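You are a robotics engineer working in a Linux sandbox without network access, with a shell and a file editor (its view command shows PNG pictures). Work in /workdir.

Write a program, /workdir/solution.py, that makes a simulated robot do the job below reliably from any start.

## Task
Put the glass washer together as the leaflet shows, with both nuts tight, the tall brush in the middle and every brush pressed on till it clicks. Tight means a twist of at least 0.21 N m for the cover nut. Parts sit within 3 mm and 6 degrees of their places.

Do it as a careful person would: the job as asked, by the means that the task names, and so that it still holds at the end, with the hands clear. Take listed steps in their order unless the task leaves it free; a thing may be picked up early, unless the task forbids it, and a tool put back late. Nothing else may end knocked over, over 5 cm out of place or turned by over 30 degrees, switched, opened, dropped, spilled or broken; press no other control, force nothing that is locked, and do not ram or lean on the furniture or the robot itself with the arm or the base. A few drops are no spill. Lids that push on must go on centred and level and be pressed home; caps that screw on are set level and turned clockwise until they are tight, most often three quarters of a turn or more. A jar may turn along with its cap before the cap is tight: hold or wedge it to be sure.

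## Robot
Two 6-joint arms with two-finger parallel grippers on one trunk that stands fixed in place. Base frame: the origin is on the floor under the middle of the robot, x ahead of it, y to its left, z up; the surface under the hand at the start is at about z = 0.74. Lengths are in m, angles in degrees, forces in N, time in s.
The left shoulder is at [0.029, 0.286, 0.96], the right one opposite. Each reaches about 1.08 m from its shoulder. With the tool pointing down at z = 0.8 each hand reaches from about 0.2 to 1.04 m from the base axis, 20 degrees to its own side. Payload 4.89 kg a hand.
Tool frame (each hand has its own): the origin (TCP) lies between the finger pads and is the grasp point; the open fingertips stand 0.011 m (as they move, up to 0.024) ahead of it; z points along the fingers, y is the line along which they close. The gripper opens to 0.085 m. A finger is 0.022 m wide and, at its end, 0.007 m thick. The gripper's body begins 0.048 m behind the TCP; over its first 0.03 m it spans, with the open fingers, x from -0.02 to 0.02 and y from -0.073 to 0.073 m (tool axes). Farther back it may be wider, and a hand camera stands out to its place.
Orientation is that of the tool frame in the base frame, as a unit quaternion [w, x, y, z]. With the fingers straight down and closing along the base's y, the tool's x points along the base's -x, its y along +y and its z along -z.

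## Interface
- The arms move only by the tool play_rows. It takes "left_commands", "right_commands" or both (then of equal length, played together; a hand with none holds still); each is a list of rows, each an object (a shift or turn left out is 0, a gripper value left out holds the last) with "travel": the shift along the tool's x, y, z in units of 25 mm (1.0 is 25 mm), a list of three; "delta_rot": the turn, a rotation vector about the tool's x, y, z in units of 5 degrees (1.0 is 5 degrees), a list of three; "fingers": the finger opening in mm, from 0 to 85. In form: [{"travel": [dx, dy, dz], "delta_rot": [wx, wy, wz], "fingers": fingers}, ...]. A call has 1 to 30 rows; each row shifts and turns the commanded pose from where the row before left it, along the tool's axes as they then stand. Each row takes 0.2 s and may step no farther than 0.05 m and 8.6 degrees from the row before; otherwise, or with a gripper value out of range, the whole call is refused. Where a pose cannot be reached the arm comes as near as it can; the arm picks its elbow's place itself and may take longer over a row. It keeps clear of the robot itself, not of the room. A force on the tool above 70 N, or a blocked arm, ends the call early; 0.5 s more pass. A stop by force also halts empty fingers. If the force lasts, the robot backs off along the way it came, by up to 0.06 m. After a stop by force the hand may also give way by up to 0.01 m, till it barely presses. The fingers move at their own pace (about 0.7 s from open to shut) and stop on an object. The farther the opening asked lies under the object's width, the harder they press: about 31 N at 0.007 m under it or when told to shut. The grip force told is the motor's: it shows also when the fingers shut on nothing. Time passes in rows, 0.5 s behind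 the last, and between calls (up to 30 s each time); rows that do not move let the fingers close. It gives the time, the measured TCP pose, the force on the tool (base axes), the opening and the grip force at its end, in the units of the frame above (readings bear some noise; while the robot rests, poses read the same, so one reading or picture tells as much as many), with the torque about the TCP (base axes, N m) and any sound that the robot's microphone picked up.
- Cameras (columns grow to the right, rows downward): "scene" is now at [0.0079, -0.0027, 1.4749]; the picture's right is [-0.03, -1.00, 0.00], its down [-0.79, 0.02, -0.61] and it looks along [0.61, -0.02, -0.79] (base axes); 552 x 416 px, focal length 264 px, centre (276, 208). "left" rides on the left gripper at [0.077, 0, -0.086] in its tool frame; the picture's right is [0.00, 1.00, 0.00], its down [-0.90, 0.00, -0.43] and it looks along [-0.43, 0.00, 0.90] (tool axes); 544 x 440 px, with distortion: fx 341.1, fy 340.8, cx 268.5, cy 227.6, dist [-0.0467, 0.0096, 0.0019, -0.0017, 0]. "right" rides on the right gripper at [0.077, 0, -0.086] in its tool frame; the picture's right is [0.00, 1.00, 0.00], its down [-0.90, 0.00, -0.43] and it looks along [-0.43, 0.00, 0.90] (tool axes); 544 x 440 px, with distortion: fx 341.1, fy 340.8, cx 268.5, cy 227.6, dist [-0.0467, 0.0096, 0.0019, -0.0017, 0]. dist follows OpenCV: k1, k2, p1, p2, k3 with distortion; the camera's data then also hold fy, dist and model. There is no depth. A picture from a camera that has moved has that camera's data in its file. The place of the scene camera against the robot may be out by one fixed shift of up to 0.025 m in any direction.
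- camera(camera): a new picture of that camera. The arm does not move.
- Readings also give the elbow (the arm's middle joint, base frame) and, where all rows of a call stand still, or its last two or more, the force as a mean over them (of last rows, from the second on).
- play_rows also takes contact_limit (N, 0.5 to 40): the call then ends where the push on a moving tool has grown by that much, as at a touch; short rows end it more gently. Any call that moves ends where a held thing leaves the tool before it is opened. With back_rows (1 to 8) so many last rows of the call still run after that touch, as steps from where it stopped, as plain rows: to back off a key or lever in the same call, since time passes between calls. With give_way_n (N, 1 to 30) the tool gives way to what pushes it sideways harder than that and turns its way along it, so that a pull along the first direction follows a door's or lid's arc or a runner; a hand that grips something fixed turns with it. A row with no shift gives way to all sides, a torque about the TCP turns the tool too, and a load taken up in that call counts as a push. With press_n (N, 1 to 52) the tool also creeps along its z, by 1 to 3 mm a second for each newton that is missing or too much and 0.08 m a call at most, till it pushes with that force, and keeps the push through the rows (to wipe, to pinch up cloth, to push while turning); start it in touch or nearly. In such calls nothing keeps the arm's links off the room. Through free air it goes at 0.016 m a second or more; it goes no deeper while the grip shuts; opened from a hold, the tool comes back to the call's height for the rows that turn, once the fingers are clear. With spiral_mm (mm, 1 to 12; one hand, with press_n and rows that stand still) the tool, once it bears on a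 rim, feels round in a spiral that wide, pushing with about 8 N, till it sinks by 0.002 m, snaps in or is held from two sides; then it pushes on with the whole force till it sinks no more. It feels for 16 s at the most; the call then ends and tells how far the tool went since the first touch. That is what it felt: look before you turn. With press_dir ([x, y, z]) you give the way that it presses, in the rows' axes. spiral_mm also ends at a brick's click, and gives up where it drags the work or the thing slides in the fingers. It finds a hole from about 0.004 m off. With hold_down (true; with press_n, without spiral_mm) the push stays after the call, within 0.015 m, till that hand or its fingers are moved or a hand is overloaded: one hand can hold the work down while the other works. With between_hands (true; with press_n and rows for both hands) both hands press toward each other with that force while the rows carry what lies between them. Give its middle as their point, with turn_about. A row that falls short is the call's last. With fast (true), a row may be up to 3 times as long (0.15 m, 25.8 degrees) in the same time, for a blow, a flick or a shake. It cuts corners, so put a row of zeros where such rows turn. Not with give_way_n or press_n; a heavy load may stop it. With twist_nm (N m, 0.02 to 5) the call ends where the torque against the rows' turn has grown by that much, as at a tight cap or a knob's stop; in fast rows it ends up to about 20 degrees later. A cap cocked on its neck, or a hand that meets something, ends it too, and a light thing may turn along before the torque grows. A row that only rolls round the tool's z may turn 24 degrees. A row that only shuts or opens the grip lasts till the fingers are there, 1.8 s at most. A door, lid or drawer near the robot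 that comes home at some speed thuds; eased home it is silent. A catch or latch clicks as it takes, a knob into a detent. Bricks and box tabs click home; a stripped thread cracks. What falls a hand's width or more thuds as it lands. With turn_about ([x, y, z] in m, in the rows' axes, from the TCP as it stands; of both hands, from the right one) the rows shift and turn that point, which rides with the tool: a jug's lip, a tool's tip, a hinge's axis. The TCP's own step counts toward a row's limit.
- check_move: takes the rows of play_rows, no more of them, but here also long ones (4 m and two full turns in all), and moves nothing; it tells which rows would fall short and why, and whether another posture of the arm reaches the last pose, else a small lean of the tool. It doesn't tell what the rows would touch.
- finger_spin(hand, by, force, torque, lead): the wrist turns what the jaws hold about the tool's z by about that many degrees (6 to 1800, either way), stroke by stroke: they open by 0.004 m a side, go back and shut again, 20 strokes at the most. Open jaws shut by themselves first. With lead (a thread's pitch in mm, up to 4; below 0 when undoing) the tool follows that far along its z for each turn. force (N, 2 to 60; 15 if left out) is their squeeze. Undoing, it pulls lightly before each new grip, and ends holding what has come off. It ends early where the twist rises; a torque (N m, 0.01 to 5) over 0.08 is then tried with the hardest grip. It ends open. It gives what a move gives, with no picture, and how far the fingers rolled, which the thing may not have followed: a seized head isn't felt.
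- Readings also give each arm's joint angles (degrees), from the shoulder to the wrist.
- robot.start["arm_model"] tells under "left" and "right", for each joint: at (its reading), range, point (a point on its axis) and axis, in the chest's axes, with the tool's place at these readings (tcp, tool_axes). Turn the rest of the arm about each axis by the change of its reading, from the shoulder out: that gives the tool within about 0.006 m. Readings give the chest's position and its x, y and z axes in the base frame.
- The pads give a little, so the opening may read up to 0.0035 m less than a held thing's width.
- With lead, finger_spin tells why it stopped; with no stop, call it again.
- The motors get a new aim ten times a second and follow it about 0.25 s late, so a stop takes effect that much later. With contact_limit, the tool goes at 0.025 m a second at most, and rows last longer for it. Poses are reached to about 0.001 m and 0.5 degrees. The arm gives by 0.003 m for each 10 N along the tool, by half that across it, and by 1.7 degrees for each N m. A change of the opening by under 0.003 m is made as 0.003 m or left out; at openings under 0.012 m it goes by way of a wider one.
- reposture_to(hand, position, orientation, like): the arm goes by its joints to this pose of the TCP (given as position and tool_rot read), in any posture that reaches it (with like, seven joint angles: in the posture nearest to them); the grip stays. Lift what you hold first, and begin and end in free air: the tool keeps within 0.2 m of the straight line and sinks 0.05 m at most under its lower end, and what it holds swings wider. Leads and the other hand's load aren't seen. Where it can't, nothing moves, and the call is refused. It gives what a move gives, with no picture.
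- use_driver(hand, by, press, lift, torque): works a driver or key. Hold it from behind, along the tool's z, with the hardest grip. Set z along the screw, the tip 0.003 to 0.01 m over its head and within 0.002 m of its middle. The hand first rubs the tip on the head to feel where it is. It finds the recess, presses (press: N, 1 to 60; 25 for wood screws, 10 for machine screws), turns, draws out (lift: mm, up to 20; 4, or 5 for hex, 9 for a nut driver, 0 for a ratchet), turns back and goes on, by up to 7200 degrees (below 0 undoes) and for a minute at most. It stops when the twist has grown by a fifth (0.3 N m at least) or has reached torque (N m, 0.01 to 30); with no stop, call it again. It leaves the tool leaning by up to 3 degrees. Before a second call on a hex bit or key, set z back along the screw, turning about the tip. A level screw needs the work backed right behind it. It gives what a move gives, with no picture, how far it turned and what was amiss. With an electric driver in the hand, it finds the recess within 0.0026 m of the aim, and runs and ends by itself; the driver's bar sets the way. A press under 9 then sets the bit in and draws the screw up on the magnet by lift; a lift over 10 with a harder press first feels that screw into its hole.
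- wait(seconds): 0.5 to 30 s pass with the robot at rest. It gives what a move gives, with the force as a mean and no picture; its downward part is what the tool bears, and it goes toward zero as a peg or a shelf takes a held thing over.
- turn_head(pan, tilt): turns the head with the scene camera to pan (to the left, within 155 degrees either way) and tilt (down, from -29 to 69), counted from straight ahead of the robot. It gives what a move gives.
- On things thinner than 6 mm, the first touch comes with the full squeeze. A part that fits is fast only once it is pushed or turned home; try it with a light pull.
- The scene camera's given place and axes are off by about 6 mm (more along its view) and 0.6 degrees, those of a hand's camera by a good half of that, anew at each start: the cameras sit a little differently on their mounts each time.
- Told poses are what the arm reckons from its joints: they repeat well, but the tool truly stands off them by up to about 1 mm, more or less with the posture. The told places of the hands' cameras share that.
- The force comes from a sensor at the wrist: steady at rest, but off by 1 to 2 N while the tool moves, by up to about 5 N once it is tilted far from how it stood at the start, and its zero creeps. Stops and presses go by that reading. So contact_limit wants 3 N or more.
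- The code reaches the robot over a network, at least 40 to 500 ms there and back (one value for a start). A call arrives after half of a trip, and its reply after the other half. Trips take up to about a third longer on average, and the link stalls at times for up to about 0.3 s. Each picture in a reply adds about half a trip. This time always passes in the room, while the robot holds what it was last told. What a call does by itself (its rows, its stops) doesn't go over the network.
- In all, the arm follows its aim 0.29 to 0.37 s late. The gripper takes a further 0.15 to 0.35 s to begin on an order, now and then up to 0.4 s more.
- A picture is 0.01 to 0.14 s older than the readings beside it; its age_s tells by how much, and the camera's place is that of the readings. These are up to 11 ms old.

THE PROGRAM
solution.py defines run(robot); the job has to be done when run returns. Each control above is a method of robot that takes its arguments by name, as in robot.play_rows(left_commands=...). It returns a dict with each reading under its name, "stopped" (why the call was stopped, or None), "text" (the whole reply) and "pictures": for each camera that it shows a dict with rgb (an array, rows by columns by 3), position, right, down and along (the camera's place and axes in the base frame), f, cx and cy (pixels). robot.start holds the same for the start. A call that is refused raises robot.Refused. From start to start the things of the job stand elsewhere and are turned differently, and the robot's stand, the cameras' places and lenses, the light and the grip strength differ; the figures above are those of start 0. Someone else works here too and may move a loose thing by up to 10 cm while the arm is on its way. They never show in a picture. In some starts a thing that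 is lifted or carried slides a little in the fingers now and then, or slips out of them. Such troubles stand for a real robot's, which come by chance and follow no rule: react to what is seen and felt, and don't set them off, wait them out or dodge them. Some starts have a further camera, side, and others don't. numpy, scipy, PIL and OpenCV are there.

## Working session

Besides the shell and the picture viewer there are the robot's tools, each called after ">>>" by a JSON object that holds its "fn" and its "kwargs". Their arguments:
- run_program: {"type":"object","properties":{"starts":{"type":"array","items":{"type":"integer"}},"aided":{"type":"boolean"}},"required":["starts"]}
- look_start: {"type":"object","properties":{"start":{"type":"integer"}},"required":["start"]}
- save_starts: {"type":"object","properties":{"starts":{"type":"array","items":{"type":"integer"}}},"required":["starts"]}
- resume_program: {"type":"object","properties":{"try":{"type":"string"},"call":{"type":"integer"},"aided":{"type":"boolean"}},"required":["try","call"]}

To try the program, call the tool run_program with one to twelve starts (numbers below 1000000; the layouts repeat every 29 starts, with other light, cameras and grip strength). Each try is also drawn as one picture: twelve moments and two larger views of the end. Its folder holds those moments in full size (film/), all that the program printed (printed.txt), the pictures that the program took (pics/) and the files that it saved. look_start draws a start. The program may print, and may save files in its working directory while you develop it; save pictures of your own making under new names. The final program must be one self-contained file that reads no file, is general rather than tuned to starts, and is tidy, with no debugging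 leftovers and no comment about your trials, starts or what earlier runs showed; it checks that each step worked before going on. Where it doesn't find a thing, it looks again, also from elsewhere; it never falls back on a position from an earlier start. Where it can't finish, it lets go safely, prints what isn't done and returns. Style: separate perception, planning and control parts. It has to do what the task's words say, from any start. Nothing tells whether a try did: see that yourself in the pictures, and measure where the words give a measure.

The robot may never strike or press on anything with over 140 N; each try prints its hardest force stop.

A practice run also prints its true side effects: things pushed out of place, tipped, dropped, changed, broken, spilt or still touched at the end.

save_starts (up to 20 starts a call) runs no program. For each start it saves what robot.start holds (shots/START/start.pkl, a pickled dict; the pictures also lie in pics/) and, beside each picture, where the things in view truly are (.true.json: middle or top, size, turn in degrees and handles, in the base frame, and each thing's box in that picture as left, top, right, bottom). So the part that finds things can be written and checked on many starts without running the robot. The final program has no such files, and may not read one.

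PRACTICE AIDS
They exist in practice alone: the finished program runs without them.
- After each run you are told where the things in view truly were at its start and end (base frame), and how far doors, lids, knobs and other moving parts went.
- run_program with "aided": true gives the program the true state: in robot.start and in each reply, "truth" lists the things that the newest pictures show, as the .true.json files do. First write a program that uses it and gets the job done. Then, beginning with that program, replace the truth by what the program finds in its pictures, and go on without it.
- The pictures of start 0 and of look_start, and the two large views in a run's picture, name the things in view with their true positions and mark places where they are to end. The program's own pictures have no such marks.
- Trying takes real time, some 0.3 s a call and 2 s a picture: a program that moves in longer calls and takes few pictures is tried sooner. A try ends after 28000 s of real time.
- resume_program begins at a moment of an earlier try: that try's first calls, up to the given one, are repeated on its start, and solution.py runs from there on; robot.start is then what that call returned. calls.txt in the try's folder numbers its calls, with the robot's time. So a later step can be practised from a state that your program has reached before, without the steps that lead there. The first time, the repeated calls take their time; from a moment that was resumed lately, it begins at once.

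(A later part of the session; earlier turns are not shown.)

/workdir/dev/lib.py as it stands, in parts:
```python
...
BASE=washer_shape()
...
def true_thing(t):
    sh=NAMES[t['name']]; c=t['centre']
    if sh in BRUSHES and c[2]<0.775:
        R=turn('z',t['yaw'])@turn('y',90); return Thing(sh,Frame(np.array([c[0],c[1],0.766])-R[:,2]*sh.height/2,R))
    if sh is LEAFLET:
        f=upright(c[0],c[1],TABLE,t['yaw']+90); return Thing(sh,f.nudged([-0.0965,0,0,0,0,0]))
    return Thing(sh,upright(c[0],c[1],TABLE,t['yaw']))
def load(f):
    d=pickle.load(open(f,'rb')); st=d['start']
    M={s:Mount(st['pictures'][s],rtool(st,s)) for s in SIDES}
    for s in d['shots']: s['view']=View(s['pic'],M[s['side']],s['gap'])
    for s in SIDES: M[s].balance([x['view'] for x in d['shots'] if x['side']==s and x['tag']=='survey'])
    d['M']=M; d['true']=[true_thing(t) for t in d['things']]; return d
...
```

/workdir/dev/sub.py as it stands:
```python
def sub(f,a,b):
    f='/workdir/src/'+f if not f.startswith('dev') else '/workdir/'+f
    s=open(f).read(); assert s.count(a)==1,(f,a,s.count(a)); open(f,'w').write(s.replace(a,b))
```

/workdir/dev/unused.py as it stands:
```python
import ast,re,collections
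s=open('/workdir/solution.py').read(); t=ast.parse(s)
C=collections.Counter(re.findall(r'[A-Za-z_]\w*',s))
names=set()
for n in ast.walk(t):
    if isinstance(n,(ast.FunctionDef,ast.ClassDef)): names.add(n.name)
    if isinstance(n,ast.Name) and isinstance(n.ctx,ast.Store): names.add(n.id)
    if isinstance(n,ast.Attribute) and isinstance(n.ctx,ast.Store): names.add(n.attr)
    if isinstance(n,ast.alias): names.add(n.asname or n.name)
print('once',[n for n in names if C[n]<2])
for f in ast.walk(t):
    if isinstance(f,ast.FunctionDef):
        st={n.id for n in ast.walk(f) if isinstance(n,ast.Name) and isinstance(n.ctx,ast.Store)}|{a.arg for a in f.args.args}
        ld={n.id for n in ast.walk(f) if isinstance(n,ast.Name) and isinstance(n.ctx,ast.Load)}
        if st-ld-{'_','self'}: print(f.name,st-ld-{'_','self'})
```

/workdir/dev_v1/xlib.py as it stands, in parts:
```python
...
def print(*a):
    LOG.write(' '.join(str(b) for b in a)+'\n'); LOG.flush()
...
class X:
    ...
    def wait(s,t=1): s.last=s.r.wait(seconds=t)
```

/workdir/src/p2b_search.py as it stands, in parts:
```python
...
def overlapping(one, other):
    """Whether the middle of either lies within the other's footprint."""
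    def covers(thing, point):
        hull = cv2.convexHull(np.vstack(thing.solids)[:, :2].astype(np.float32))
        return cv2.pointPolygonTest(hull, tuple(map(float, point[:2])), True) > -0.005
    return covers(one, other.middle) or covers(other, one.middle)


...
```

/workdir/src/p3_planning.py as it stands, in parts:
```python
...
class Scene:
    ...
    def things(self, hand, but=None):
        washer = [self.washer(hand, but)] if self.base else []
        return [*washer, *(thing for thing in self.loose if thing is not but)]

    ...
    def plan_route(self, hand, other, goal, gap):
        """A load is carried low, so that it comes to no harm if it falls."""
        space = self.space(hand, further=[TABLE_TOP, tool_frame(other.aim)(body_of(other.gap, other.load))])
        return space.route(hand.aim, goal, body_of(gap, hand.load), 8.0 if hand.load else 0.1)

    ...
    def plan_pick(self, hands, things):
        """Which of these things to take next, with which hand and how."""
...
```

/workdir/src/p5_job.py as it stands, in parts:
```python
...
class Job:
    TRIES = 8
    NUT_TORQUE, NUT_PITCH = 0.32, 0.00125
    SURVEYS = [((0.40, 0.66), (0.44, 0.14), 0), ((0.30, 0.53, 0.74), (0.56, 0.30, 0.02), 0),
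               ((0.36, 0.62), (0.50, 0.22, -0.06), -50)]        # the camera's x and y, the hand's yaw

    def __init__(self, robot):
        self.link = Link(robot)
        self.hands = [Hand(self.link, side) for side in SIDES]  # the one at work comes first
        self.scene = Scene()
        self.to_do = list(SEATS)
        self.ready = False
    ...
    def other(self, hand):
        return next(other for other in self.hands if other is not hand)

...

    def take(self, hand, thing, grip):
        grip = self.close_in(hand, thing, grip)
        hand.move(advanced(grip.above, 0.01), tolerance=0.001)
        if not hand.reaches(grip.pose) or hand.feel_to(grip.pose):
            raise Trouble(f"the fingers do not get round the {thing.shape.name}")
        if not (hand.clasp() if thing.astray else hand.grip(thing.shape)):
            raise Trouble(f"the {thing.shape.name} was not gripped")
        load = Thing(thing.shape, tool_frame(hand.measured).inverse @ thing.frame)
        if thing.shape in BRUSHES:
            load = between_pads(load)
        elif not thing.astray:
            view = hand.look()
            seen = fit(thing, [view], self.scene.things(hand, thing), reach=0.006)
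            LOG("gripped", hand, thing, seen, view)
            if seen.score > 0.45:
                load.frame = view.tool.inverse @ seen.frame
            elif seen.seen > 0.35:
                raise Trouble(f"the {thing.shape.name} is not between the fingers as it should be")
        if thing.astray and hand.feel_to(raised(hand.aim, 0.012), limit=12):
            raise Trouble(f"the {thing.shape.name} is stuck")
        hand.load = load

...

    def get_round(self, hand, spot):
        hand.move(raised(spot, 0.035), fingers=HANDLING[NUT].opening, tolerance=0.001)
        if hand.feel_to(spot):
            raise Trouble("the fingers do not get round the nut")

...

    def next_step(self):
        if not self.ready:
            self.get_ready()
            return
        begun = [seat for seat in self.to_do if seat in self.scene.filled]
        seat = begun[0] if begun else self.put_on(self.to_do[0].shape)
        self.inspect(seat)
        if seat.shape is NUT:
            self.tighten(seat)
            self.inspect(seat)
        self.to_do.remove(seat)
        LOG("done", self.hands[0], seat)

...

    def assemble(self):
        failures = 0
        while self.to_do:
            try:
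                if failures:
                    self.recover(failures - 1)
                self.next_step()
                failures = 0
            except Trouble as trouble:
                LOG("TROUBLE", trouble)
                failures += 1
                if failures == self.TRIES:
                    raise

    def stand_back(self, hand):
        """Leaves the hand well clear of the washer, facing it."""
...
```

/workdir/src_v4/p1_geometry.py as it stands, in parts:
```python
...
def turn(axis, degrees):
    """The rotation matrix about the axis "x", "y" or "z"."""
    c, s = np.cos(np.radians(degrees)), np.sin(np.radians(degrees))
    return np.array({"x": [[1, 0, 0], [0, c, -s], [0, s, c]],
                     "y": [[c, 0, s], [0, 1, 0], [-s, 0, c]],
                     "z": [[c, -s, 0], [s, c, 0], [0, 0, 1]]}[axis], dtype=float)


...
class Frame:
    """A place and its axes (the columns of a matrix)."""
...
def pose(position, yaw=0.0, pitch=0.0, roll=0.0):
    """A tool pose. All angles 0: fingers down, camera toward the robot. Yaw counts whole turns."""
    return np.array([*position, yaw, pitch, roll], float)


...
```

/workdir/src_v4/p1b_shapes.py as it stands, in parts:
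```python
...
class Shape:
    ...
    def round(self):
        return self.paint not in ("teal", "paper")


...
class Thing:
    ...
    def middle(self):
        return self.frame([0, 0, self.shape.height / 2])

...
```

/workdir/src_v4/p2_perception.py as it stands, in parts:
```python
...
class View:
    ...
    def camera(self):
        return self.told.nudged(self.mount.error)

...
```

>>> {"fn": "resume_program", "kwargs": {"try": "024_start101", "call": 279}}

```text
start 101: the program ran to its end; ended at 651 s after 16 calls; force stops 0; side effects: none; picture: runs/025_start101/film.png
truly, at the start (base frame, m): glass washer base middle [0.488, 0.054, 0.767], turned 86.0 degrees; brush gear middle [0.549, 0.207, 0.769], turned -2.0 degrees; brush gear middle [0.535, 0.346, 0.769], turned 166.0 degrees; brush gear middle [0.684, -0.384, 0.769], turned -160.0 degrees; brush gear middle [0.733, 0.068, 0.769], turned -130.0 degrees; brush gear middle [0.4, -0.243, 0.769], turned -122.0 degrees; gear cover middle [0.726, 0.267, 0.753], turned -96.0 degrees; tall brush middle [0.802, -0.125, 0.766], turned -90.0 degrees; short brush middle [0.526, -0.357, 0.766], turned -59.0 degrees; short brush middle [0.601, -0.148, 0.766], turned -11.0 degrees; short brush middle [0.739, 0.438, 0.766], turned -99.0 degrees; short brush middle [0.56, 0.508, 0.766], turned -48.0 degrees; cover nut middle [0.633, 0.049, 0.749], turned -114.0 degrees; cover nut middle [0.728, -0.147, 0.749], turned -15.0 degrees; leaflet middle [0.954, 0.096, 0.873], turned -89.0 degrees
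truly, at the end (base frame, m): glass washer base middle [0.488, 0.054, 0.767], turned 86.0 degrees; brush gear middle [0.488, 0.054, 0.789], turned -2.0 degrees; brush gear middle [0.443, 0.107, 0.789], turned 151.0 degrees; brush gear middle [0.541, 0.099, 0.789], turned -61.0 degrees; brush gear middle [0.435, 0.009, 0.789], turned -106.0 degrees; gear cover middle [0.489, 0.055, 0.785], turned -94.0 degrees; tall brush middle [0.802, -0.125, 0.766], turned -90.0 degrees; short brush middle [0.526, -0.357, 0.766], turned -59.0 degrees; short brush middle [0.601, -0.148, 0.766], turned -11.0 degrees; short brush middle [0.739, 0.438, 0.766], turned -99.0 degrees; short brush middle [0.56, 0.508, 0.766], turned -48.0 degrees; cover nut middle [0.482, -0.02, 0.785], turned -146.0 degrees; cover nut middle [0.728, -0.147, 0.749], turned -15.0 degrees
start gap 0.0456 grip 0.0 j6 48.4 Mz 0.040 
grip gap 0.0283 grip 44.0 j6 48.5 Mz 0.100 
cw 0.5 gap 0.0283 grip 43.9 j6 48.3 Mz 0.180 
cw 1.0 gap 0.0283 grip 43.7 j6 48.2 Mz 0.160 
cw 1.5 gap 0.0283 grip 43.9 j6 47.6 Mz 0.400 
cw 2.0 gap 0.0283 grip 43.5 j6 47.0 Mz 0.240 
cw 2.5 gap 0.0283 grip 44.5 j6 46.4 Mz 0.210 
cw 3.0 gap 0.0283 grip 43.8 j6 46.2 Mz 0.190 
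cw 3.5 gap 0.0283 grip 43.8 j6 45.6 Mz 0.240 
cw 4.0 gap 0.0283 grip 44.0 j6 45.0 Mz 0.300 
cw 4.5 gap 0.0283 grip 43.7 j6 44.4 Mz 0.210 
cw 5.0 gap 0.0283 grip 44.0 j6 44.1 Mz 0.170 
cw 5.5 gap 0.0283 grip 43.8 j6 43.6 Mz 0.320 
cw 6.0 gap 0.0283 grip 44.1 j6 42.9 Mz 0.270 
cw 6.5 gap 0.0283 grip 44.2 j6 42.7 Mz 0.240 
cw 7.0 gap 0.0283 grip 43.6 j6 42.1 Mz 0.360
```

```bash
cd /workdir; cat > solution.py <<'E'
import numpy as np
def run(robot):
    s=robot.start; side=min(("left","right"),key=lambda k:s[k+"_position"][2])
    def rows(r,**k): return robot.play_rows(**{side+"_commands":r},**k)
    def nut():
        r=robot.camera(camera=side); q=[t for t in r.get("truth",[]) if t["name"]=="cover nut" and t["centre"][2]>0.77]
        return q and q[0]["yaw"]
    def show(tag,n=8):
        R=[robot.wait(seconds=0.5) for _ in range(n)]; m=[r[side+"_wrist_torque"][2] for r in R]; r=R[-1]
        print(tag,"grip %.0f"%r[side+"_grasp_force"],"j6 %.1f"%r[side+"_joint angles"][-1],"Mz %.3f sd %.3f"%(np.mean(m),np.std(m)),"nut",nut(),r.get("heard") or ""); return np.mean(m)
    show("start"); print(robot.wait(seconds=2)["text"][:900])
    rows([{"fingers":0}]); show("grip")
    a=0
    for d in [0.5,0.5,0.5,0.5,1,1,2,2,4,4,8,8,8,8,8,8]:
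        r=rows([{"delta_rot":[0,0,d/5]},{},{}]); a+=d
        if r.get("heard") or r["stopped"]: print(r.get("heard"),r["stopped"])
        if show("cw %.1f"%a,6)>1.0: break
    rows([{"fingers":46}]); show("open")
E
```

```text
(no output)
```

>>> {"fn": "resume_program", "kwargs": {"try": "024_start101", "call": 279, "aided": true}}

```text
start 101: the program ran to its end; ended at 802 s after 158 calls; force stops 0; side effects: none; picture: runs/026_start101/film.png
truly, at the start (base frame, m): glass washer base middle [0.488, 0.054, 0.767], turned 86.0 degrees; brush gear middle [0.549, 0.207, 0.769], turned -2.0 degrees; brush gear middle [0.535, 0.346, 0.769], turned 166.0 degrees; brush gear middle [0.684, -0.384, 0.769], turned -160.0 degrees; brush gear middle [0.733, 0.068, 0.769], turned -130.0 degrees; brush gear middle [0.4, -0.243, 0.769], turned -122.0 degrees; gear cover middle [0.726, 0.267, 0.753], turned -96.0 degrees; tall brush middle [0.802, -0.125, 0.766], turned -90.0 degrees; short brush middle [0.526, -0.357, 0.766], turned -59.0 degrees; short brush middle [0.601, -0.148, 0.766], turned -11.0 degrees; short brush middle [0.739, 0.438, 0.766], turned -99.0 degrees; short brush middle [0.56, 0.508, 0.766], turned -48.0 degrees; cover nut middle [0.633, 0.049, 0.749], turned -114.0 degrees; cover nut middle [0.728, -0.147, 0.749], turned -15.0 degrees; leaflet middle [0.954, 0.096, 0.873], turned -89.0 degrees
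truly, at the end (base frame, m): glass washer base middle [0.488, 0.054, 0.767], turned 86.0 degrees; brush gear middle [0.488, 0.054, 0.789], turned -2.0 degrees; brush gear middle [0.443, 0.107, 0.789], turned 151.0 degrees; brush gear middle [0.534, 0.001, 0.789], turned -174.0 degrees; brush gear middle [0.435, 0.009, 0.789], turned -106.0 degrees; gear cover middle [0.489, 0.055, 0.785], turned -94.0 degrees; tall brush middle [0.802, -0.125, 0.766], turned -90.0 degrees; short brush middle [0.526, -0.357, 0.766], turned -59.0 degrees; short brush middle [0.601, -0.148, 0.766], turned -11.0 degrees; cover nut middle [0.482, -0.02, 0.785], turned -150.0 degrees; cover nut middle [0.728, -0.147, 0.749], turned -15.0 degrees
start grip 0 j6 48.4 Mz 0.036 sd 0.005 nut -143.0 
clock: 636.5
left_position: [0.4826, -0.0205, 0.8051]
left_tool_rot: [0.001, -0.129, 0.992, 0.0]
left_force: [0.5, -0.3, -0.2]
left_mean force: [0.42, -0.4, -0.35]
left_wrist_torque: [0.05, 0.07, 0.04]
left_finger_gap: 0.0456
left_grasp_force: 0.1
left_joint angles: [33.5, 30.9, 0.0, 104.2, 135.2, 90.1, 48.4]
left_elbow: [0.2379, 0.294, 1.3249]
right_position: [0.4003, -0.62, 1.1011]
right_tool_rot: [0.001, -0.003, 1.0, -0.002]
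right_force: [0.7, 0.5, 0.3]
right_mean force: [0.63, 0.44, 0.51]
right_wrist_torque: [-0.07, 0.06, -0.02]
right_finger_gap: 0.0848
right_grasp_force: 0.2
right_joint angles: [-50.3, -16.5, 0.0, 110.1, 93.8, 90.1, -50.6]
right_elbow: [-0.0119, -0.323, 1.367]
chest position: [-0.0, 0.0003, 0.9601]
chest axes: [[1.0, 0.0, 0.0], [0.0, 1.0, 0.0], [0.0, 0.0, 1.0]]
head pan, tilt: [4.4, 52.1]
grip grip 43 j6 48.6 Mz 0.200 sd 0.063 nut -143.0 
cw 0.5 grip 44 j6 48.4 Mz 0.175 sd 0.049 nut -143.0 
cw 1.0 grip 44 j6 48.0 Mz 0.210 sd 0.067 nut -143.0 
cw 1.5 grip 44 j6 47.2 Mz 0.242 sd 0.060 nut -144.0 
cw 2.0 grip 43 j6 47.0 Mz 0.195 sd 0.049 nut -144.0 
cw 3.0 grip 44 j6 45.7 Mz 0.147 sd 0.045 nut -145.0 
cw 4.0 grip 44 j6 45.0 Mz 0.213 sd 0.053 nut -145.0 
cw 6.0 grip 44 j6 42.6 Mz 0.193 sd 0.065 nut -146.0 
cw 8.0 grip 44 j6 40.8 Mz 0.168 sd 0.089 nut -146.0 
cw 12.0 grip 43 j6 36.5 Mz 0.075 sd 0.089 nut -147.0 
cw 16.0 grip 44 j6 32.4 Mz 0.023 sd 0.093 nut -147.0 
cw 24.0 grip 44 j6 24.3 Mz -0.058 sd 0.085 nut -146.0 
cw 32.0 grip 44 j6 16.7 Mz 0.278 sd 0.106 nut -148.0 
cw 40.0 grip 44 j6 8.8 Mz 0.150 sd 0.123 nut -150.0 
cw 48.0 grip 44 j6 0.3 Mz -0.002 sd 0.104 nut -150.0 
cw 56.0 grip 44 j6 -7.7 Mz -0.072 sd 0.077 nut -150.0 
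cw 64.0 grip 43 j6 -15.1 Mz 0.265 sd 0.130 nut -150.0 
open grip 0 j6 -15.6 Mz 0.026 sd 0.005 nut -150.0
```

```bash
cd /workdir; ls dev_v1; cat > solution.py <<'E'
import numpy as np
def run(robot):
    s=robot.start; side=min(("left","right"),key=lambda k:s[k+"_position"][2])
    def rows(r,**k): return robot.play_rows(**{side+"_commands":r},**k)
    def nut(full=False):
        r=robot.camera(camera=side); q=[t for t in r.get("truth",[]) if t["name"]=="cover nut" and t["centre"][2]>0.77]
        return q and (q[0] if full else q[0]["yaw"])
    print(nut(True))
    j0=s[side+"_joint angles"][-1]
    for tq in [0.05,0.08,0.12,0.16,0.2,0.25,0.32,0.32,0.4,0.4,0.5,0.5,0.7,1.0]:
        r=robot.finger_spin(hand=side,by=360 if tq<0.06 else 120,force=15,torque=tq,lead=1.25)
        j=r[side+"_joint angles"][-1]
        print(tq,"rolled",r.get("fingers rolled"),r.get("strokes"),"nut",nut(),"z %.4f"%r[side+"_position"][2],r.get("heard") or "",r["stopped"])
        d=j-j0; n=int(abs(d)/8)+1
        rows([{"delta_rot":[0,0,d/n/5],"fingers":46}]*n)
    print(r["text"][-700:])
E
```

```text
build.py
cam0.py
collect.py
colstat.py
dump.py
fit0.py
he0_L.npy
he0_R.npy
hooks.py
layouts.pkl
layouts.py
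lib.py
meas.py
sheet.py
stats.py
t_c.py
t_c2.py
t_cal.py
t_cal2.py
t_cal3.py
t_g.py
t_held.py
t_paint.py
t_paint2.py
t_plan.py
t_survey.py
tmp_view.py
x_reach.py
xlib.py
```

>>> {"fn": "resume_program", "kwargs": {"try": "024_start101", "call": 277, "aided": true}}

```text
start 101: the program ran to its end; ended at 840 s after 43 calls; force stops 0; side effects: none; picture: runs/027_start101/film.png
truly, at the start (base frame, m): glass washer base middle [0.488, 0.054, 0.767], turned 86.0 degrees; brush gear middle [0.549, 0.207, 0.769], turned -2.0 degrees; brush gear middle [0.535, 0.346, 0.769], turned 166.0 degrees; brush gear middle [0.684, -0.384, 0.769], turned -160.0 degrees; brush gear middle [0.733, 0.068, 0.769], turned -130.0 degrees; brush gear middle [0.4, -0.243, 0.769], turned -122.0 degrees; gear cover middle [0.726, 0.267, 0.753], turned -96.0 degrees; tall brush middle [0.802, -0.125, 0.766], turned -90.0 degrees; short brush middle [0.526, -0.357, 0.766], turned -59.0 degrees; short brush middle [0.601, -0.148, 0.766], turned -11.0 degrees; short brush middle [0.739, 0.438, 0.766], turned -99.0 degrees; short brush middle [0.56, 0.508, 0.766], turned -48.0 degrees; cover nut middle [0.633, 0.049, 0.749], turned -114.0 degrees; cover nut middle [0.728, -0.147, 0.749], turned -15.0 degrees; leaflet middle [0.954, 0.096, 0.873], turned -89.0 degrees
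truly, at the end (base frame, m): glass washer base middle [0.488, 0.054, 0.767], turned 85.0 degrees; brush gear middle [0.488, 0.054, 0.789], turned -2.0 degrees; brush gear middle [0.443, 0.107, 0.789], turned 151.0 degrees; brush gear middle [0.534, 0.001, 0.789], turned -174.0 degrees; brush gear middle [0.435, 0.009, 0.789], turned -106.0 degrees; gear cover middle [0.489, 0.055, 0.785], turned -94.0 degrees; tall brush middle [0.802, -0.125, 0.766], turned -90.0 degrees; short brush middle [0.526, -0.357, 0.766], turned -59.0 degrees; short brush middle [0.601, -0.148, 0.766], turned -11.0 degrees; cover nut middle [0.482, -0.02, 0.785], turned -153.0 degrees; cover nut middle [0.728, -0.147, 0.749], turned -15.0 degrees
{'name': 'cover nut', 'centre': [0.482, -0.02, 0.785], 'size': [0.029, 0.029, 0.017], 'yaw': -117.0, 'tilt': 0, 'foot_top_z': [0.777, 0.794]}
0.05 rolled 0.0 2 nut -118.0 z 0.8052  the twist at the wrist rose to the torque asked for
0.08 rolled 0.0 2 nut -119.0 z 0.8053  the twist at the wrist rose to the torque asked for
0.12 rolled 0.0 2 nut -122.0 z 0.8054  the twist at the wrist rose to the torque asked for
0.16 rolled 0.0 2 nut -125.0 z 0.8055  the twist at the wrist rose to the torque asked for
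0.2 rolled 0.0 2 nut -128.0 z 0.8055  the twist at the wrist rose to the torque asked for
0.25 rolled 7.0 2 nut -130.0 z 0.8056  the twist at the wrist rose to the torque asked for
0.32 rolled 0.0 2 nut -134.0 z 0.8058  the twist at the wrist rose to the torque asked for
0.32 rolled 5.0 2 nut -133.0 z 0.8058  the twist at the wrist rose to the torque asked for
0.4 rolled 15.0 2 nut -140.0 z 0.8059  the twist at the wrist rose to the torque asked for
0.4 rolled 20.0 2 nut -145.0 z 0.8058  the twist at the wrist rose to the torque asked for
0.5 rolled 120.0 3 nut -151.0 z 0.8055  None
0.5 rolled 0.0 2 nut -151.0 z 0.8054  the twist at the wrist rose to the torque asked for
0.7 rolled 120.0 3 nut -153.0 z 0.8052  None
1.0 rolled 120.0 2 nut -153.0 z 0.8046  None
.71, -0.11]
left_wrist_torque: [0.1, 0.04, 0.02]
left_finger_gap: 0.042
left_grasp_force: 0.1
left_joint angles: [33.5, 31.0, 0.0, 104.1, 135.0, 89.9, -71.4]
left_elbow: [0.239, 0.293, 1.3242]
right_position: [0.4003, -0.62, 1.1011]
right_tool_rot: [0.001, -0.003, 1.0, -0.002]
right_force: [0.5, 0.0, -0.4]
right_mean force: [0.46, 0.04, -0.17]
right_wrist_torque: [0.0, 0.05, -0.03]
right_finger_gap: 0.0848
right_grasp_force: 0.1
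right_joint angles: [-50.3, -16.5, 0.0, 110.1, 93.8, 90.1, -50.6]
right_elbow: [-0.0119, -0.323, 1.367]
chest position: [-0.0, 0.0003, 0.9601]
chest axes: [[1.0, 0.0, 0.0], [0.0, 1.0, 0.0], [0.0, 0.0, 1.0]]
head pan, tilt: [4.4, 52.1]
fingers rolled: 120.0
strokes: 2
```

```bash
cd /workdir; cat > solution.py <<'E'
import numpy as np
def run(robot):
    s=robot.start; side=min(("left","right"),key=lambda k:s[k+"_position"][2])
    def rows(r,**k): return robot.play_rows(**{side+"_commands":r},**k)
    def nut():
        r=robot.camera(camera=side); q=[t for t in r.get("truth",[]) if t["name"]=="cover nut" and t["centre"][2]>0.77]
        return q and q[0]["yaw"]
    def show(tag,r,n=4):
        R=[r]+[robot.wait(seconds=0.5) for _ in range(n)]; m=np.array([r[side+"_wrist_torque"][2] for r in R])-0.035; r=R[-1]
        print(tag,"grip %.0f"%r[side+"_grasp_force"],"j6 %.1f"%r[side+"_joint angles"][-1],"Mz %.3f"%np.mean(m),m.round(2),"nut",nut(),r.get("heard") or "")
    rows([{"travel":[0,0,0.1]}])
    show("grip",rows([{"fingers":24}]))
    a=0
    for d in [3]*16:
        a+=d; show("cw %.1f"%a,rows([{"delta_rot":[0,0,d/5]}]))
    show("open",rows([{"fingers":46}]))
E
```

```text
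(no output)
```

>>> {"fn": "resume_program", "kwargs": {"try": "024_start101", "call": 277, "aided": true}}

```text
start 101: the program ran to its end; ended at 721 s after 109 calls; force stops 0; side effects: none; picture: runs/028_start101/film.png
truly, at the start (base frame, m): glass washer base middle [0.488, 0.054, 0.767], turned 86.0 degrees; brush gear middle [0.549, 0.207, 0.769], turned -2.0 degrees; brush gear middle [0.535, 0.346, 0.769], turned 166.0 degrees; brush gear middle [0.684, -0.384, 0.769], turned -160.0 degrees; brush gear middle [0.733, 0.068, 0.769], turned -130.0 degrees; brush gear middle [0.4, -0.243, 0.769], turned -122.0 degrees; gear cover middle [0.726, 0.267, 0.753], turned -96.0 degrees; tall brush middle [0.802, -0.125, 0.766], turned -90.0 degrees; short brush middle [0.526, -0.357, 0.766], turned -59.0 degrees; short brush middle [0.601, -0.148, 0.766], turned -11.0 degrees; short brush middle [0.739, 0.438, 0.766], turned -99.0 degrees; short brush middle [0.56, 0.508, 0.766], turned -48.0 degrees; cover nut middle [0.633, 0.049, 0.749], turned -114.0 degrees; cover nut middle [0.728, -0.147, 0.749], turned -15.0 degrees; leaflet middle [0.954, 0.096, 0.873], turned -89.0 degrees
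truly, at the end (base frame, m): glass washer base middle [0.488, 0.054, 0.767], turned 86.0 degrees; brush gear middle [0.488, 0.054, 0.789], turned -2.0 degrees; brush gear middle [0.443, 0.107, 0.789], turned 151.0 degrees; brush gear middle [0.435, 0.009, 0.789], turned -106.0 degrees; gear cover middle [0.489, 0.055, 0.785], turned -94.0 degrees; tall brush middle [0.802, -0.125, 0.766], turned -90.0 degrees; short brush middle [0.526, -0.357, 0.766], turned -59.0 degrees; short brush middle [0.601, -0.148, 0.766], turned -11.0 degrees; cover nut middle [0.482, -0.02, 0.785], turned -136.0 degrees; cover nut middle [0.728, -0.147, 0.749], turned -15.0 degrees
grip grip 17 j6 48.7 Mz 0.015 [-0.01  0.04  0.04 -0.01  0.02] nut -117.0 
cw 3.0 grip 17 j6 45.7 Mz 0.045 [0.08 0.08 0.04 0.02 0.  ] nut -120.0 
cw 6.0 grip 16 j6 42.6 Mz 0.059 [0.16 0.04 0.02 0.02 0.06] nut -123.0 
cw 9.0 grip 17 j6 39.6 Mz 0.081 [0.2  0.08 0.   0.08 0.04] nut -126.0 
cw 12.0 grip 16 j6 36.7 Mz 0.107 [0.22 0.14 0.1  0.04 0.04] nut -129.0 
cw 15.0 grip 17 j6 33.6 Mz 0.153 [0.3  0.2  0.02 0.14 0.12] nut -132.0 
cw 18.0 grip 17 j6 30.8 Mz 0.129 [0.25 0.08 0.04 0.14 0.14] nut -134.0 
cw 21.0 grip 18 j6 27.5 Mz 0.155 [0.28 0.16 0.11 0.14 0.11] nut -135.0 
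cw 24.0 grip 18 j6 24.5 Mz 0.121 [0.24 0.12 0.12 0.06 0.06] nut -135.0 
cw 27.0 grip 20 j6 21.6 Mz 0.069 [0.18 0.04 0.02 0.05 0.04] nut -135.0 
cw 30.0 grip 19 j6 18.5 Mz 0.035 [ 0.06  0.04  0.04 -0.01  0.04] nut -135.0 
cw 33.0 grip 19 j6 15.4 Mz 0.067 [0.18 0.08 0.   0.02 0.04] nut -135.0 
cw 36.0 grip 19 j6 12.2 Mz 0.023 [ 0.14  0.06 -0.04 -0.02 -0.02] nut -135.0 
cw 39.0 grip 18 j6 9.7 Mz -0.005 [ 0.11 -0.02 -0.05 -0.04 -0.02] nut -135.0 
cw 42.0 grip 17 j6 6.5 Mz -0.055 [ 0.02  0.04 -0.08 -0.14 -0.12] nut -135.0 
cw 45.0 grip 16 j6 3.5 Mz 0.009 [ 0.1  -0.02  0.05 -0.06 -0.02] nut -135.0 
cw 48.0 grip 17 j6 0.6 Mz 0.137 [0.25 0.16 0.08 0.12 0.1 ] nut -136.0 
open grip 0 j6 0.6 Mz -0.007 [-0.01 -0.01 -0.01 -0.02 -0.01] nut -136.0
```

```bash
cd /workdir; cp solution_v5_final.py.bak solution.py; python - <<'E'
import glob,re,collections
C=collections.Counter(); G=[]
for f in sorted(glob.glob('/workdir/runs/0[12]*/log.txt')):
    n=0; tot=0
    for l in open(f):
        if ' screw ' in l:
            n+=1; m=l.split()[-2]
            try: tot+=float(m)
            except: pass
        if ' top ' in l:
            if n: C[n]+=1; G.append(tot)
            n=0; tot=0
print(sorted(C.items())); import numpy as np; print(np.percentile(G,[0,5,50,95,100]))
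C=collections.Counter()
for f in sorted(glob.glob('/workdir/runs/024*/calls.txt')): print(f.split('/')[-2],open(f).read().count('finger_spin'),end='; ')
E
```

```text
[(6, 1), (7, 106)]
[2150. 2167. 2169. 2196. 2331.]
024_start100 14; 024_start101 14; 024_start102 14; 024_start103 14; 024_start104 14; 024_start105 13; 024_start106 14; 024_start107 14; 024_start108 14; 024_start109 14; 024_start110 14; 024_start111 14; 
```

```bash
cd /workdir; cat dev/t_plan.py | head -40; python - <<'E'
exec(open('/workdir/dev/lib.py').read())
import re
for f in sorted(glob.glob('/workdir/runs/0[12]*/log.txt')):
    L=open(f).read().splitlines()
    for i,l in enumerate(L):
        if 'is not where it was' in l and 'TROUBLE' in l:
            pre=[x for x in L[:i] if ' pre ' in x]
            st=[x for x in L[i:] if ' stock ' in x]; old=[x for x in L[:i] if ' stock ' in x]
            if not st: continue
            P=lambda s:[(m[0],np.array([float(m[1]),float(m[2])])) for m in re.findall(r'(\w\^?)\((-?[\d.]+),(-?[\d.]+)\)',s)]
            N,O=P(st[0]),P(old[-1])
            for k,p in N:
                d=min([np.linalg.norm(p-q) for kk,q in O if kk[0]==k[0]] or [9])
                if d>0.018 and k!='l':
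                    nb=min(((np.linalg.norm(p-q),kk) for kk,q in N if q is not p))
                    print(f.split('/')[-2],l.split('TROUBLE')[1][:14],k,'moved %.2f'%d,'nearest %s %.2f'%(nb[1],nb[0]))
E
```

```text
exec(open('/workdir/dev/lib.py').read())
L=pickle.load(open('dev/layouts.pkl','rb'))
class R: pass
for k in ([int(a) for a in sys.argv[1:]] or range(29)):
    r=R(); r.start=pickle.load(open(f'shots/{k}/start.pkl','rb')); j=Job(r); S=j.scene
    T=[true_thing(t) for t in L[k]]; B=[t for t in T if t.shape is BASE][0]
    S.loose=[t for t in T if t is not B]; S.base={s:B.frame for s in SIDES}
    home=lambda h:pose([0.40,0.62*SIDES[h.side],1.10])
    out=[]; t0=time.time()
    def go(h,goal,gap,tag):
        t=time.time(); w=S.plan_route(h,j.other(h),goal,gap); t=time.time()-t
        if w is None: out.append('NOWAY '+tag)
        elif h.load:
            low=min(max((tool_frame(p)(h.load.points[::5]))[:,2].min() for p in w)-TABLE,1)
            if low>0.125: out.append('%s high %.0f'%(tag,low*1000))
        if t>4: out.append('%s %.0fs'%(tag,t))
        h.aim=goal
    for seat0 in SEATS:
        sh=seat0.shape
        for h in j.hands: h.aim=home(h); h.load=None
        if not any(t.shape is sh for t in S.loose): S.filled.append([s for s in SEATS if s.shape is sh and s not in S.filled][0]); continue
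        plan=S.plan_pick(j.hands,[t for t in S.loose if t.shape is sh])
        if plan is None: out.append('FAIL '+sh.name); S.loose.remove([t for t in S.loose if t.shape is sh][0]); S.filled.append([s for s in SEATS if s.shape is sh and s not in S.filled][0]); continue
        t,h,g=plan; go(h,g.above,g.opening,'to '+sh.name)
        room=S.space(h,t).room(g.way,body_of(g.opening)); h.load=Thing(sh,tool_frame(g.pose).inverse@t.frame); S.loose.remove(t); h.aim=raised(g.pose,0.025)
        if room<0.008 or g.pose[4:].any() or t.middle[1]*SIDES[h.side]<-0.1: out.append('%s:%s(%.2f,%.2f) %s r%.0f'%(sh.name,h.side[0],*t.middle[:2],g.pose[3:].round(),room*1000))
        if S.plan_put_down(h) is None: out.append('NOPUT '+sh.name)
        if t.lies:
            o=j.other(h); h.load=between_pads(h.load); gv=S.plan_handover(h,o)
            if gv is None: out.append('NOHANDOVER')
            else:
                if gv[2]>0.83: out.append('ho z %.2f'%gv[2])
                go(h,gv,0.052,'give'); tk=taking_pose(o.side,Thing(sh,tool_frame(gv)@h.load.frame)); go(o,advanced(tk,-0.08),0.08,'take')
                o.aim=tk; o.load=held_by_top(sh); h.load=None; h.aim=advanced(gv,-0.08); go(h,home(h),0.08,'park')
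                h=o
        pl=S.plan_placing(h,h.load,h.aim[3])[0]
        if pl is None: out.append('NOPLACE '+sh.name); S.filled.append([s for s in SEATS if s.shape is sh and s not in S.filled][0]); continue
        seat,yaw=pl; go(h,raised(posing(h.load,S.seat_frame(h,seat),yaw),HANDLING[sh].entry+0.015),HANDLING[sh].width,'put '+seat.name)
        S.filled.append(seat)
        if sh is NUT:
018_start12  the nut is no n moved 0.06 nearest s 0.17
018_start14  the gear is n g moved 0.06 nearest s 0.10
018_start18  the gear is n g moved 0.04 nearest c 0.17
018_start19  the gear is n g moved 0.09 nearest w 0.20
019_start15  the short bru s moved 0.08 nearest w 0.39
019_start20  the gear is n g moved 0.07 nearest n 0.08
019_start24  the short bru s moved 0.09 nearest w 0.37
019_start25  the gear is n g moved 0.06 nearest w 0.15
019_start3  the nut is no n moved 0.07 nearest t 0.13
020_start58  the gear is n g moved 0.10 nearest n 0.17
020_start60  the base is n w moved 0.02 nearest g 0.19
020_start60  the base is n g moved 0.10 nearest n 0.08
020_start69  the tall brus t moved 0.09 nearest s 0.13
021_start0  the gear is n g moved 0.08 nearest g 0.11
021_start1  the gear is n g moved 0.06 nearest w 0.16
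021_start5  the gear is n g moved 0.05 nearest w 0.22
021_start7  the gear is n g moved 0.07 nearest s 0.21
021_start7  the gear is n g moved 0.12 nearest w 0.12
022_start0  the gear is n g moved 0.09 nearest n 0.17
022_start6  the gear is n g moved 0.07 nearest s 0.15
023_start16  the gear is n g moved 0.05 nearest g 0.11
023_start18  the gear is n g moved 0.07 nearest s 0.10
023_start19  the gear is n g moved 0.06 nearest t 0.07
```

```bash
cd /workdir; cat > dev/t_moved.py <<'E'
exec(open('/workdir/dev/lib.py').read())
L=pickle.load(open('dev/layouts.pkl','rb'))
class R: pass
rng=np.random.default_rng(int(sys.argv[1])); t0=time.time(); n=Counter(); bad=Counter()
order=[GEAR,COVER,NUT,TALL_BRUSH,SHORT_BRUSH]
while time.time()-t0<float(sys.argv[2]):
    k=int(rng.integers(29)); r=R(); r.start=pickle.load(open(f'shots/{k}/start.pkl','rb')); j=Job(r); S=j.scene
    T=[true_thing(t) for t in L[k]]; B=[t for t in T if t.shape is BASE][0]
    parts=[t for t in T if t.shape in order]; t=parts[rng.integers(len(parts))]; rank=order.index(t.shape)
    S.loose=[o for o in T if o.shape is LEAFLET or (o.shape in order and order.index(o.shape)>rank)]; S.base={s:B.frame for s in SIDES}
    S.filled=[s for s in SEATS if order.index(s.shape)<rank]+[s for s in SEATS if s.shape is t.shape][:-1]
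    tree=cKDTree(np.vstack([o.points for o in S.things(j.hands[0])]))
    cands=[]
    for _ in range(6):
        a=rng.uniform(0,2*np.pi); d=rng.uniform(0.04,0.10); m=t.middle*[1,1,0]
        f=Frame(m+[d*np.cos(a),d*np.sin(a),0],turn('z',rng.uniform(-30,30)))@Frame(-m)@t.frame; u=Thing(t.shape,f)
        c=tree.query(u.points)[0].min()
        if c>0.008 and 0.28<u.middle[0]<0.95 and abs(u.middle[1])<0.66 and not any(overlapping(u,o) for o in S.things(j.hands[0])): cands.append((c,u))
    if not cands: continue
    c,u=min(cands,key=lambda x:x[0]); S.loose.append(u)
    for h in j.hands: h.aim=pose([0.40,0.62*SIDES[h.side],1.10])
    pl=S.plan_pick(j.hands,[u]); n[u.shape.name]+=1
    why=None
    if pl is None: why='nogrip'
    elif S.plan_route(pl[1],j.other(pl[1]),pl[2].above,pl[2].opening) is None: why='noway'
    if why:
        bad[u.shape.name]+=1; nb=min(S.things(j.hands[0],u),key=lambda o:cKDTree(o.points).query(u.points)[0].min())
        print(k,u.shape.name,u.middle.round(2),'lies' if u.lies else '',why,'clear %.0f'%(c*1000),nb.shape.name,nb.middle.round(2),flush=True)
print(n,bad)
E
(OMP_NUM_THREADS=1 timeout 570 python dev/t_moved.py 1 480 > /tmp/m1.txt 2>&1 &); OMP_NUM_THREADS=1 timeout 570 python dev/t_moved.py 2 480; sleep 20; cat /tmp/m1.txt
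```

```text
Counter({'gear': 154, 'short brush': 110, 'nut': 66, 'tall brush': 34, 'cover': 22}) Counter()
23 nut [ 0.94 -0.06  0.75]  nogrip clear 14 leaflet [0.81 0.17 0.87]
Counter({'gear': 154, 'short brush': 120, 'nut': 64, 'tall brush': 26, 'cover': 21}) Counter({'nut': 1})
```

```bash
cd /workdir; cat > /tmp/e.py <<'E'
exec(open('/workdir/dev/sub.py').read())
sub('p5_job.py','''                if failures == self.TRIES:
                    raise
''','''                if failures == self.TRIES:
                    raise
                print(f"Looking again because {trouble}.")
''')
sub('p5_job.py','''    def assemble(self):
        failures = 0
''','''    def assemble(self):
        """Does step after step, and gives up when one has failed too often."""
        failures = 0
''')
sub('p5_job.py','''    def next_step(self):
        if not''','''    def next_step(self):
        """Finishes the part that is on its seat already, or else fetches the next."""
        if not''')
sub('p5_job.py','''    def take(self, hand, thing, grip):
''','''    def take(self, hand, thing, grip):
        """Grips the thing, and notes how it sits in the fingers."""
''')
sub('p5_job.py','''    def get_round(self, hand, spot):
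''','''    def get_round(self, hand, spot):
        """Lowers the open fingers round a nut on its stud."""
''')
sub('p5_job.py','''    NUT_TORQUE, NUT_PITCH = 0.32, 0.00125
''','''    NUT_TORQUE = 0.32       # in N m: half as much again as counts as tight
    NUT_PITCH = 0.00125
''')
E
python /tmp/e.py; python dev/build.py final; python dev/unused.py; cp solution.py solution_v6_final.py.bak; md5sum solution.py
```

```text
1883 lines
once ['__call__', '__post_init__', '__matmul__', 'run']
7085e31686c690916d7f35ddf3e64c74  solution.py
```

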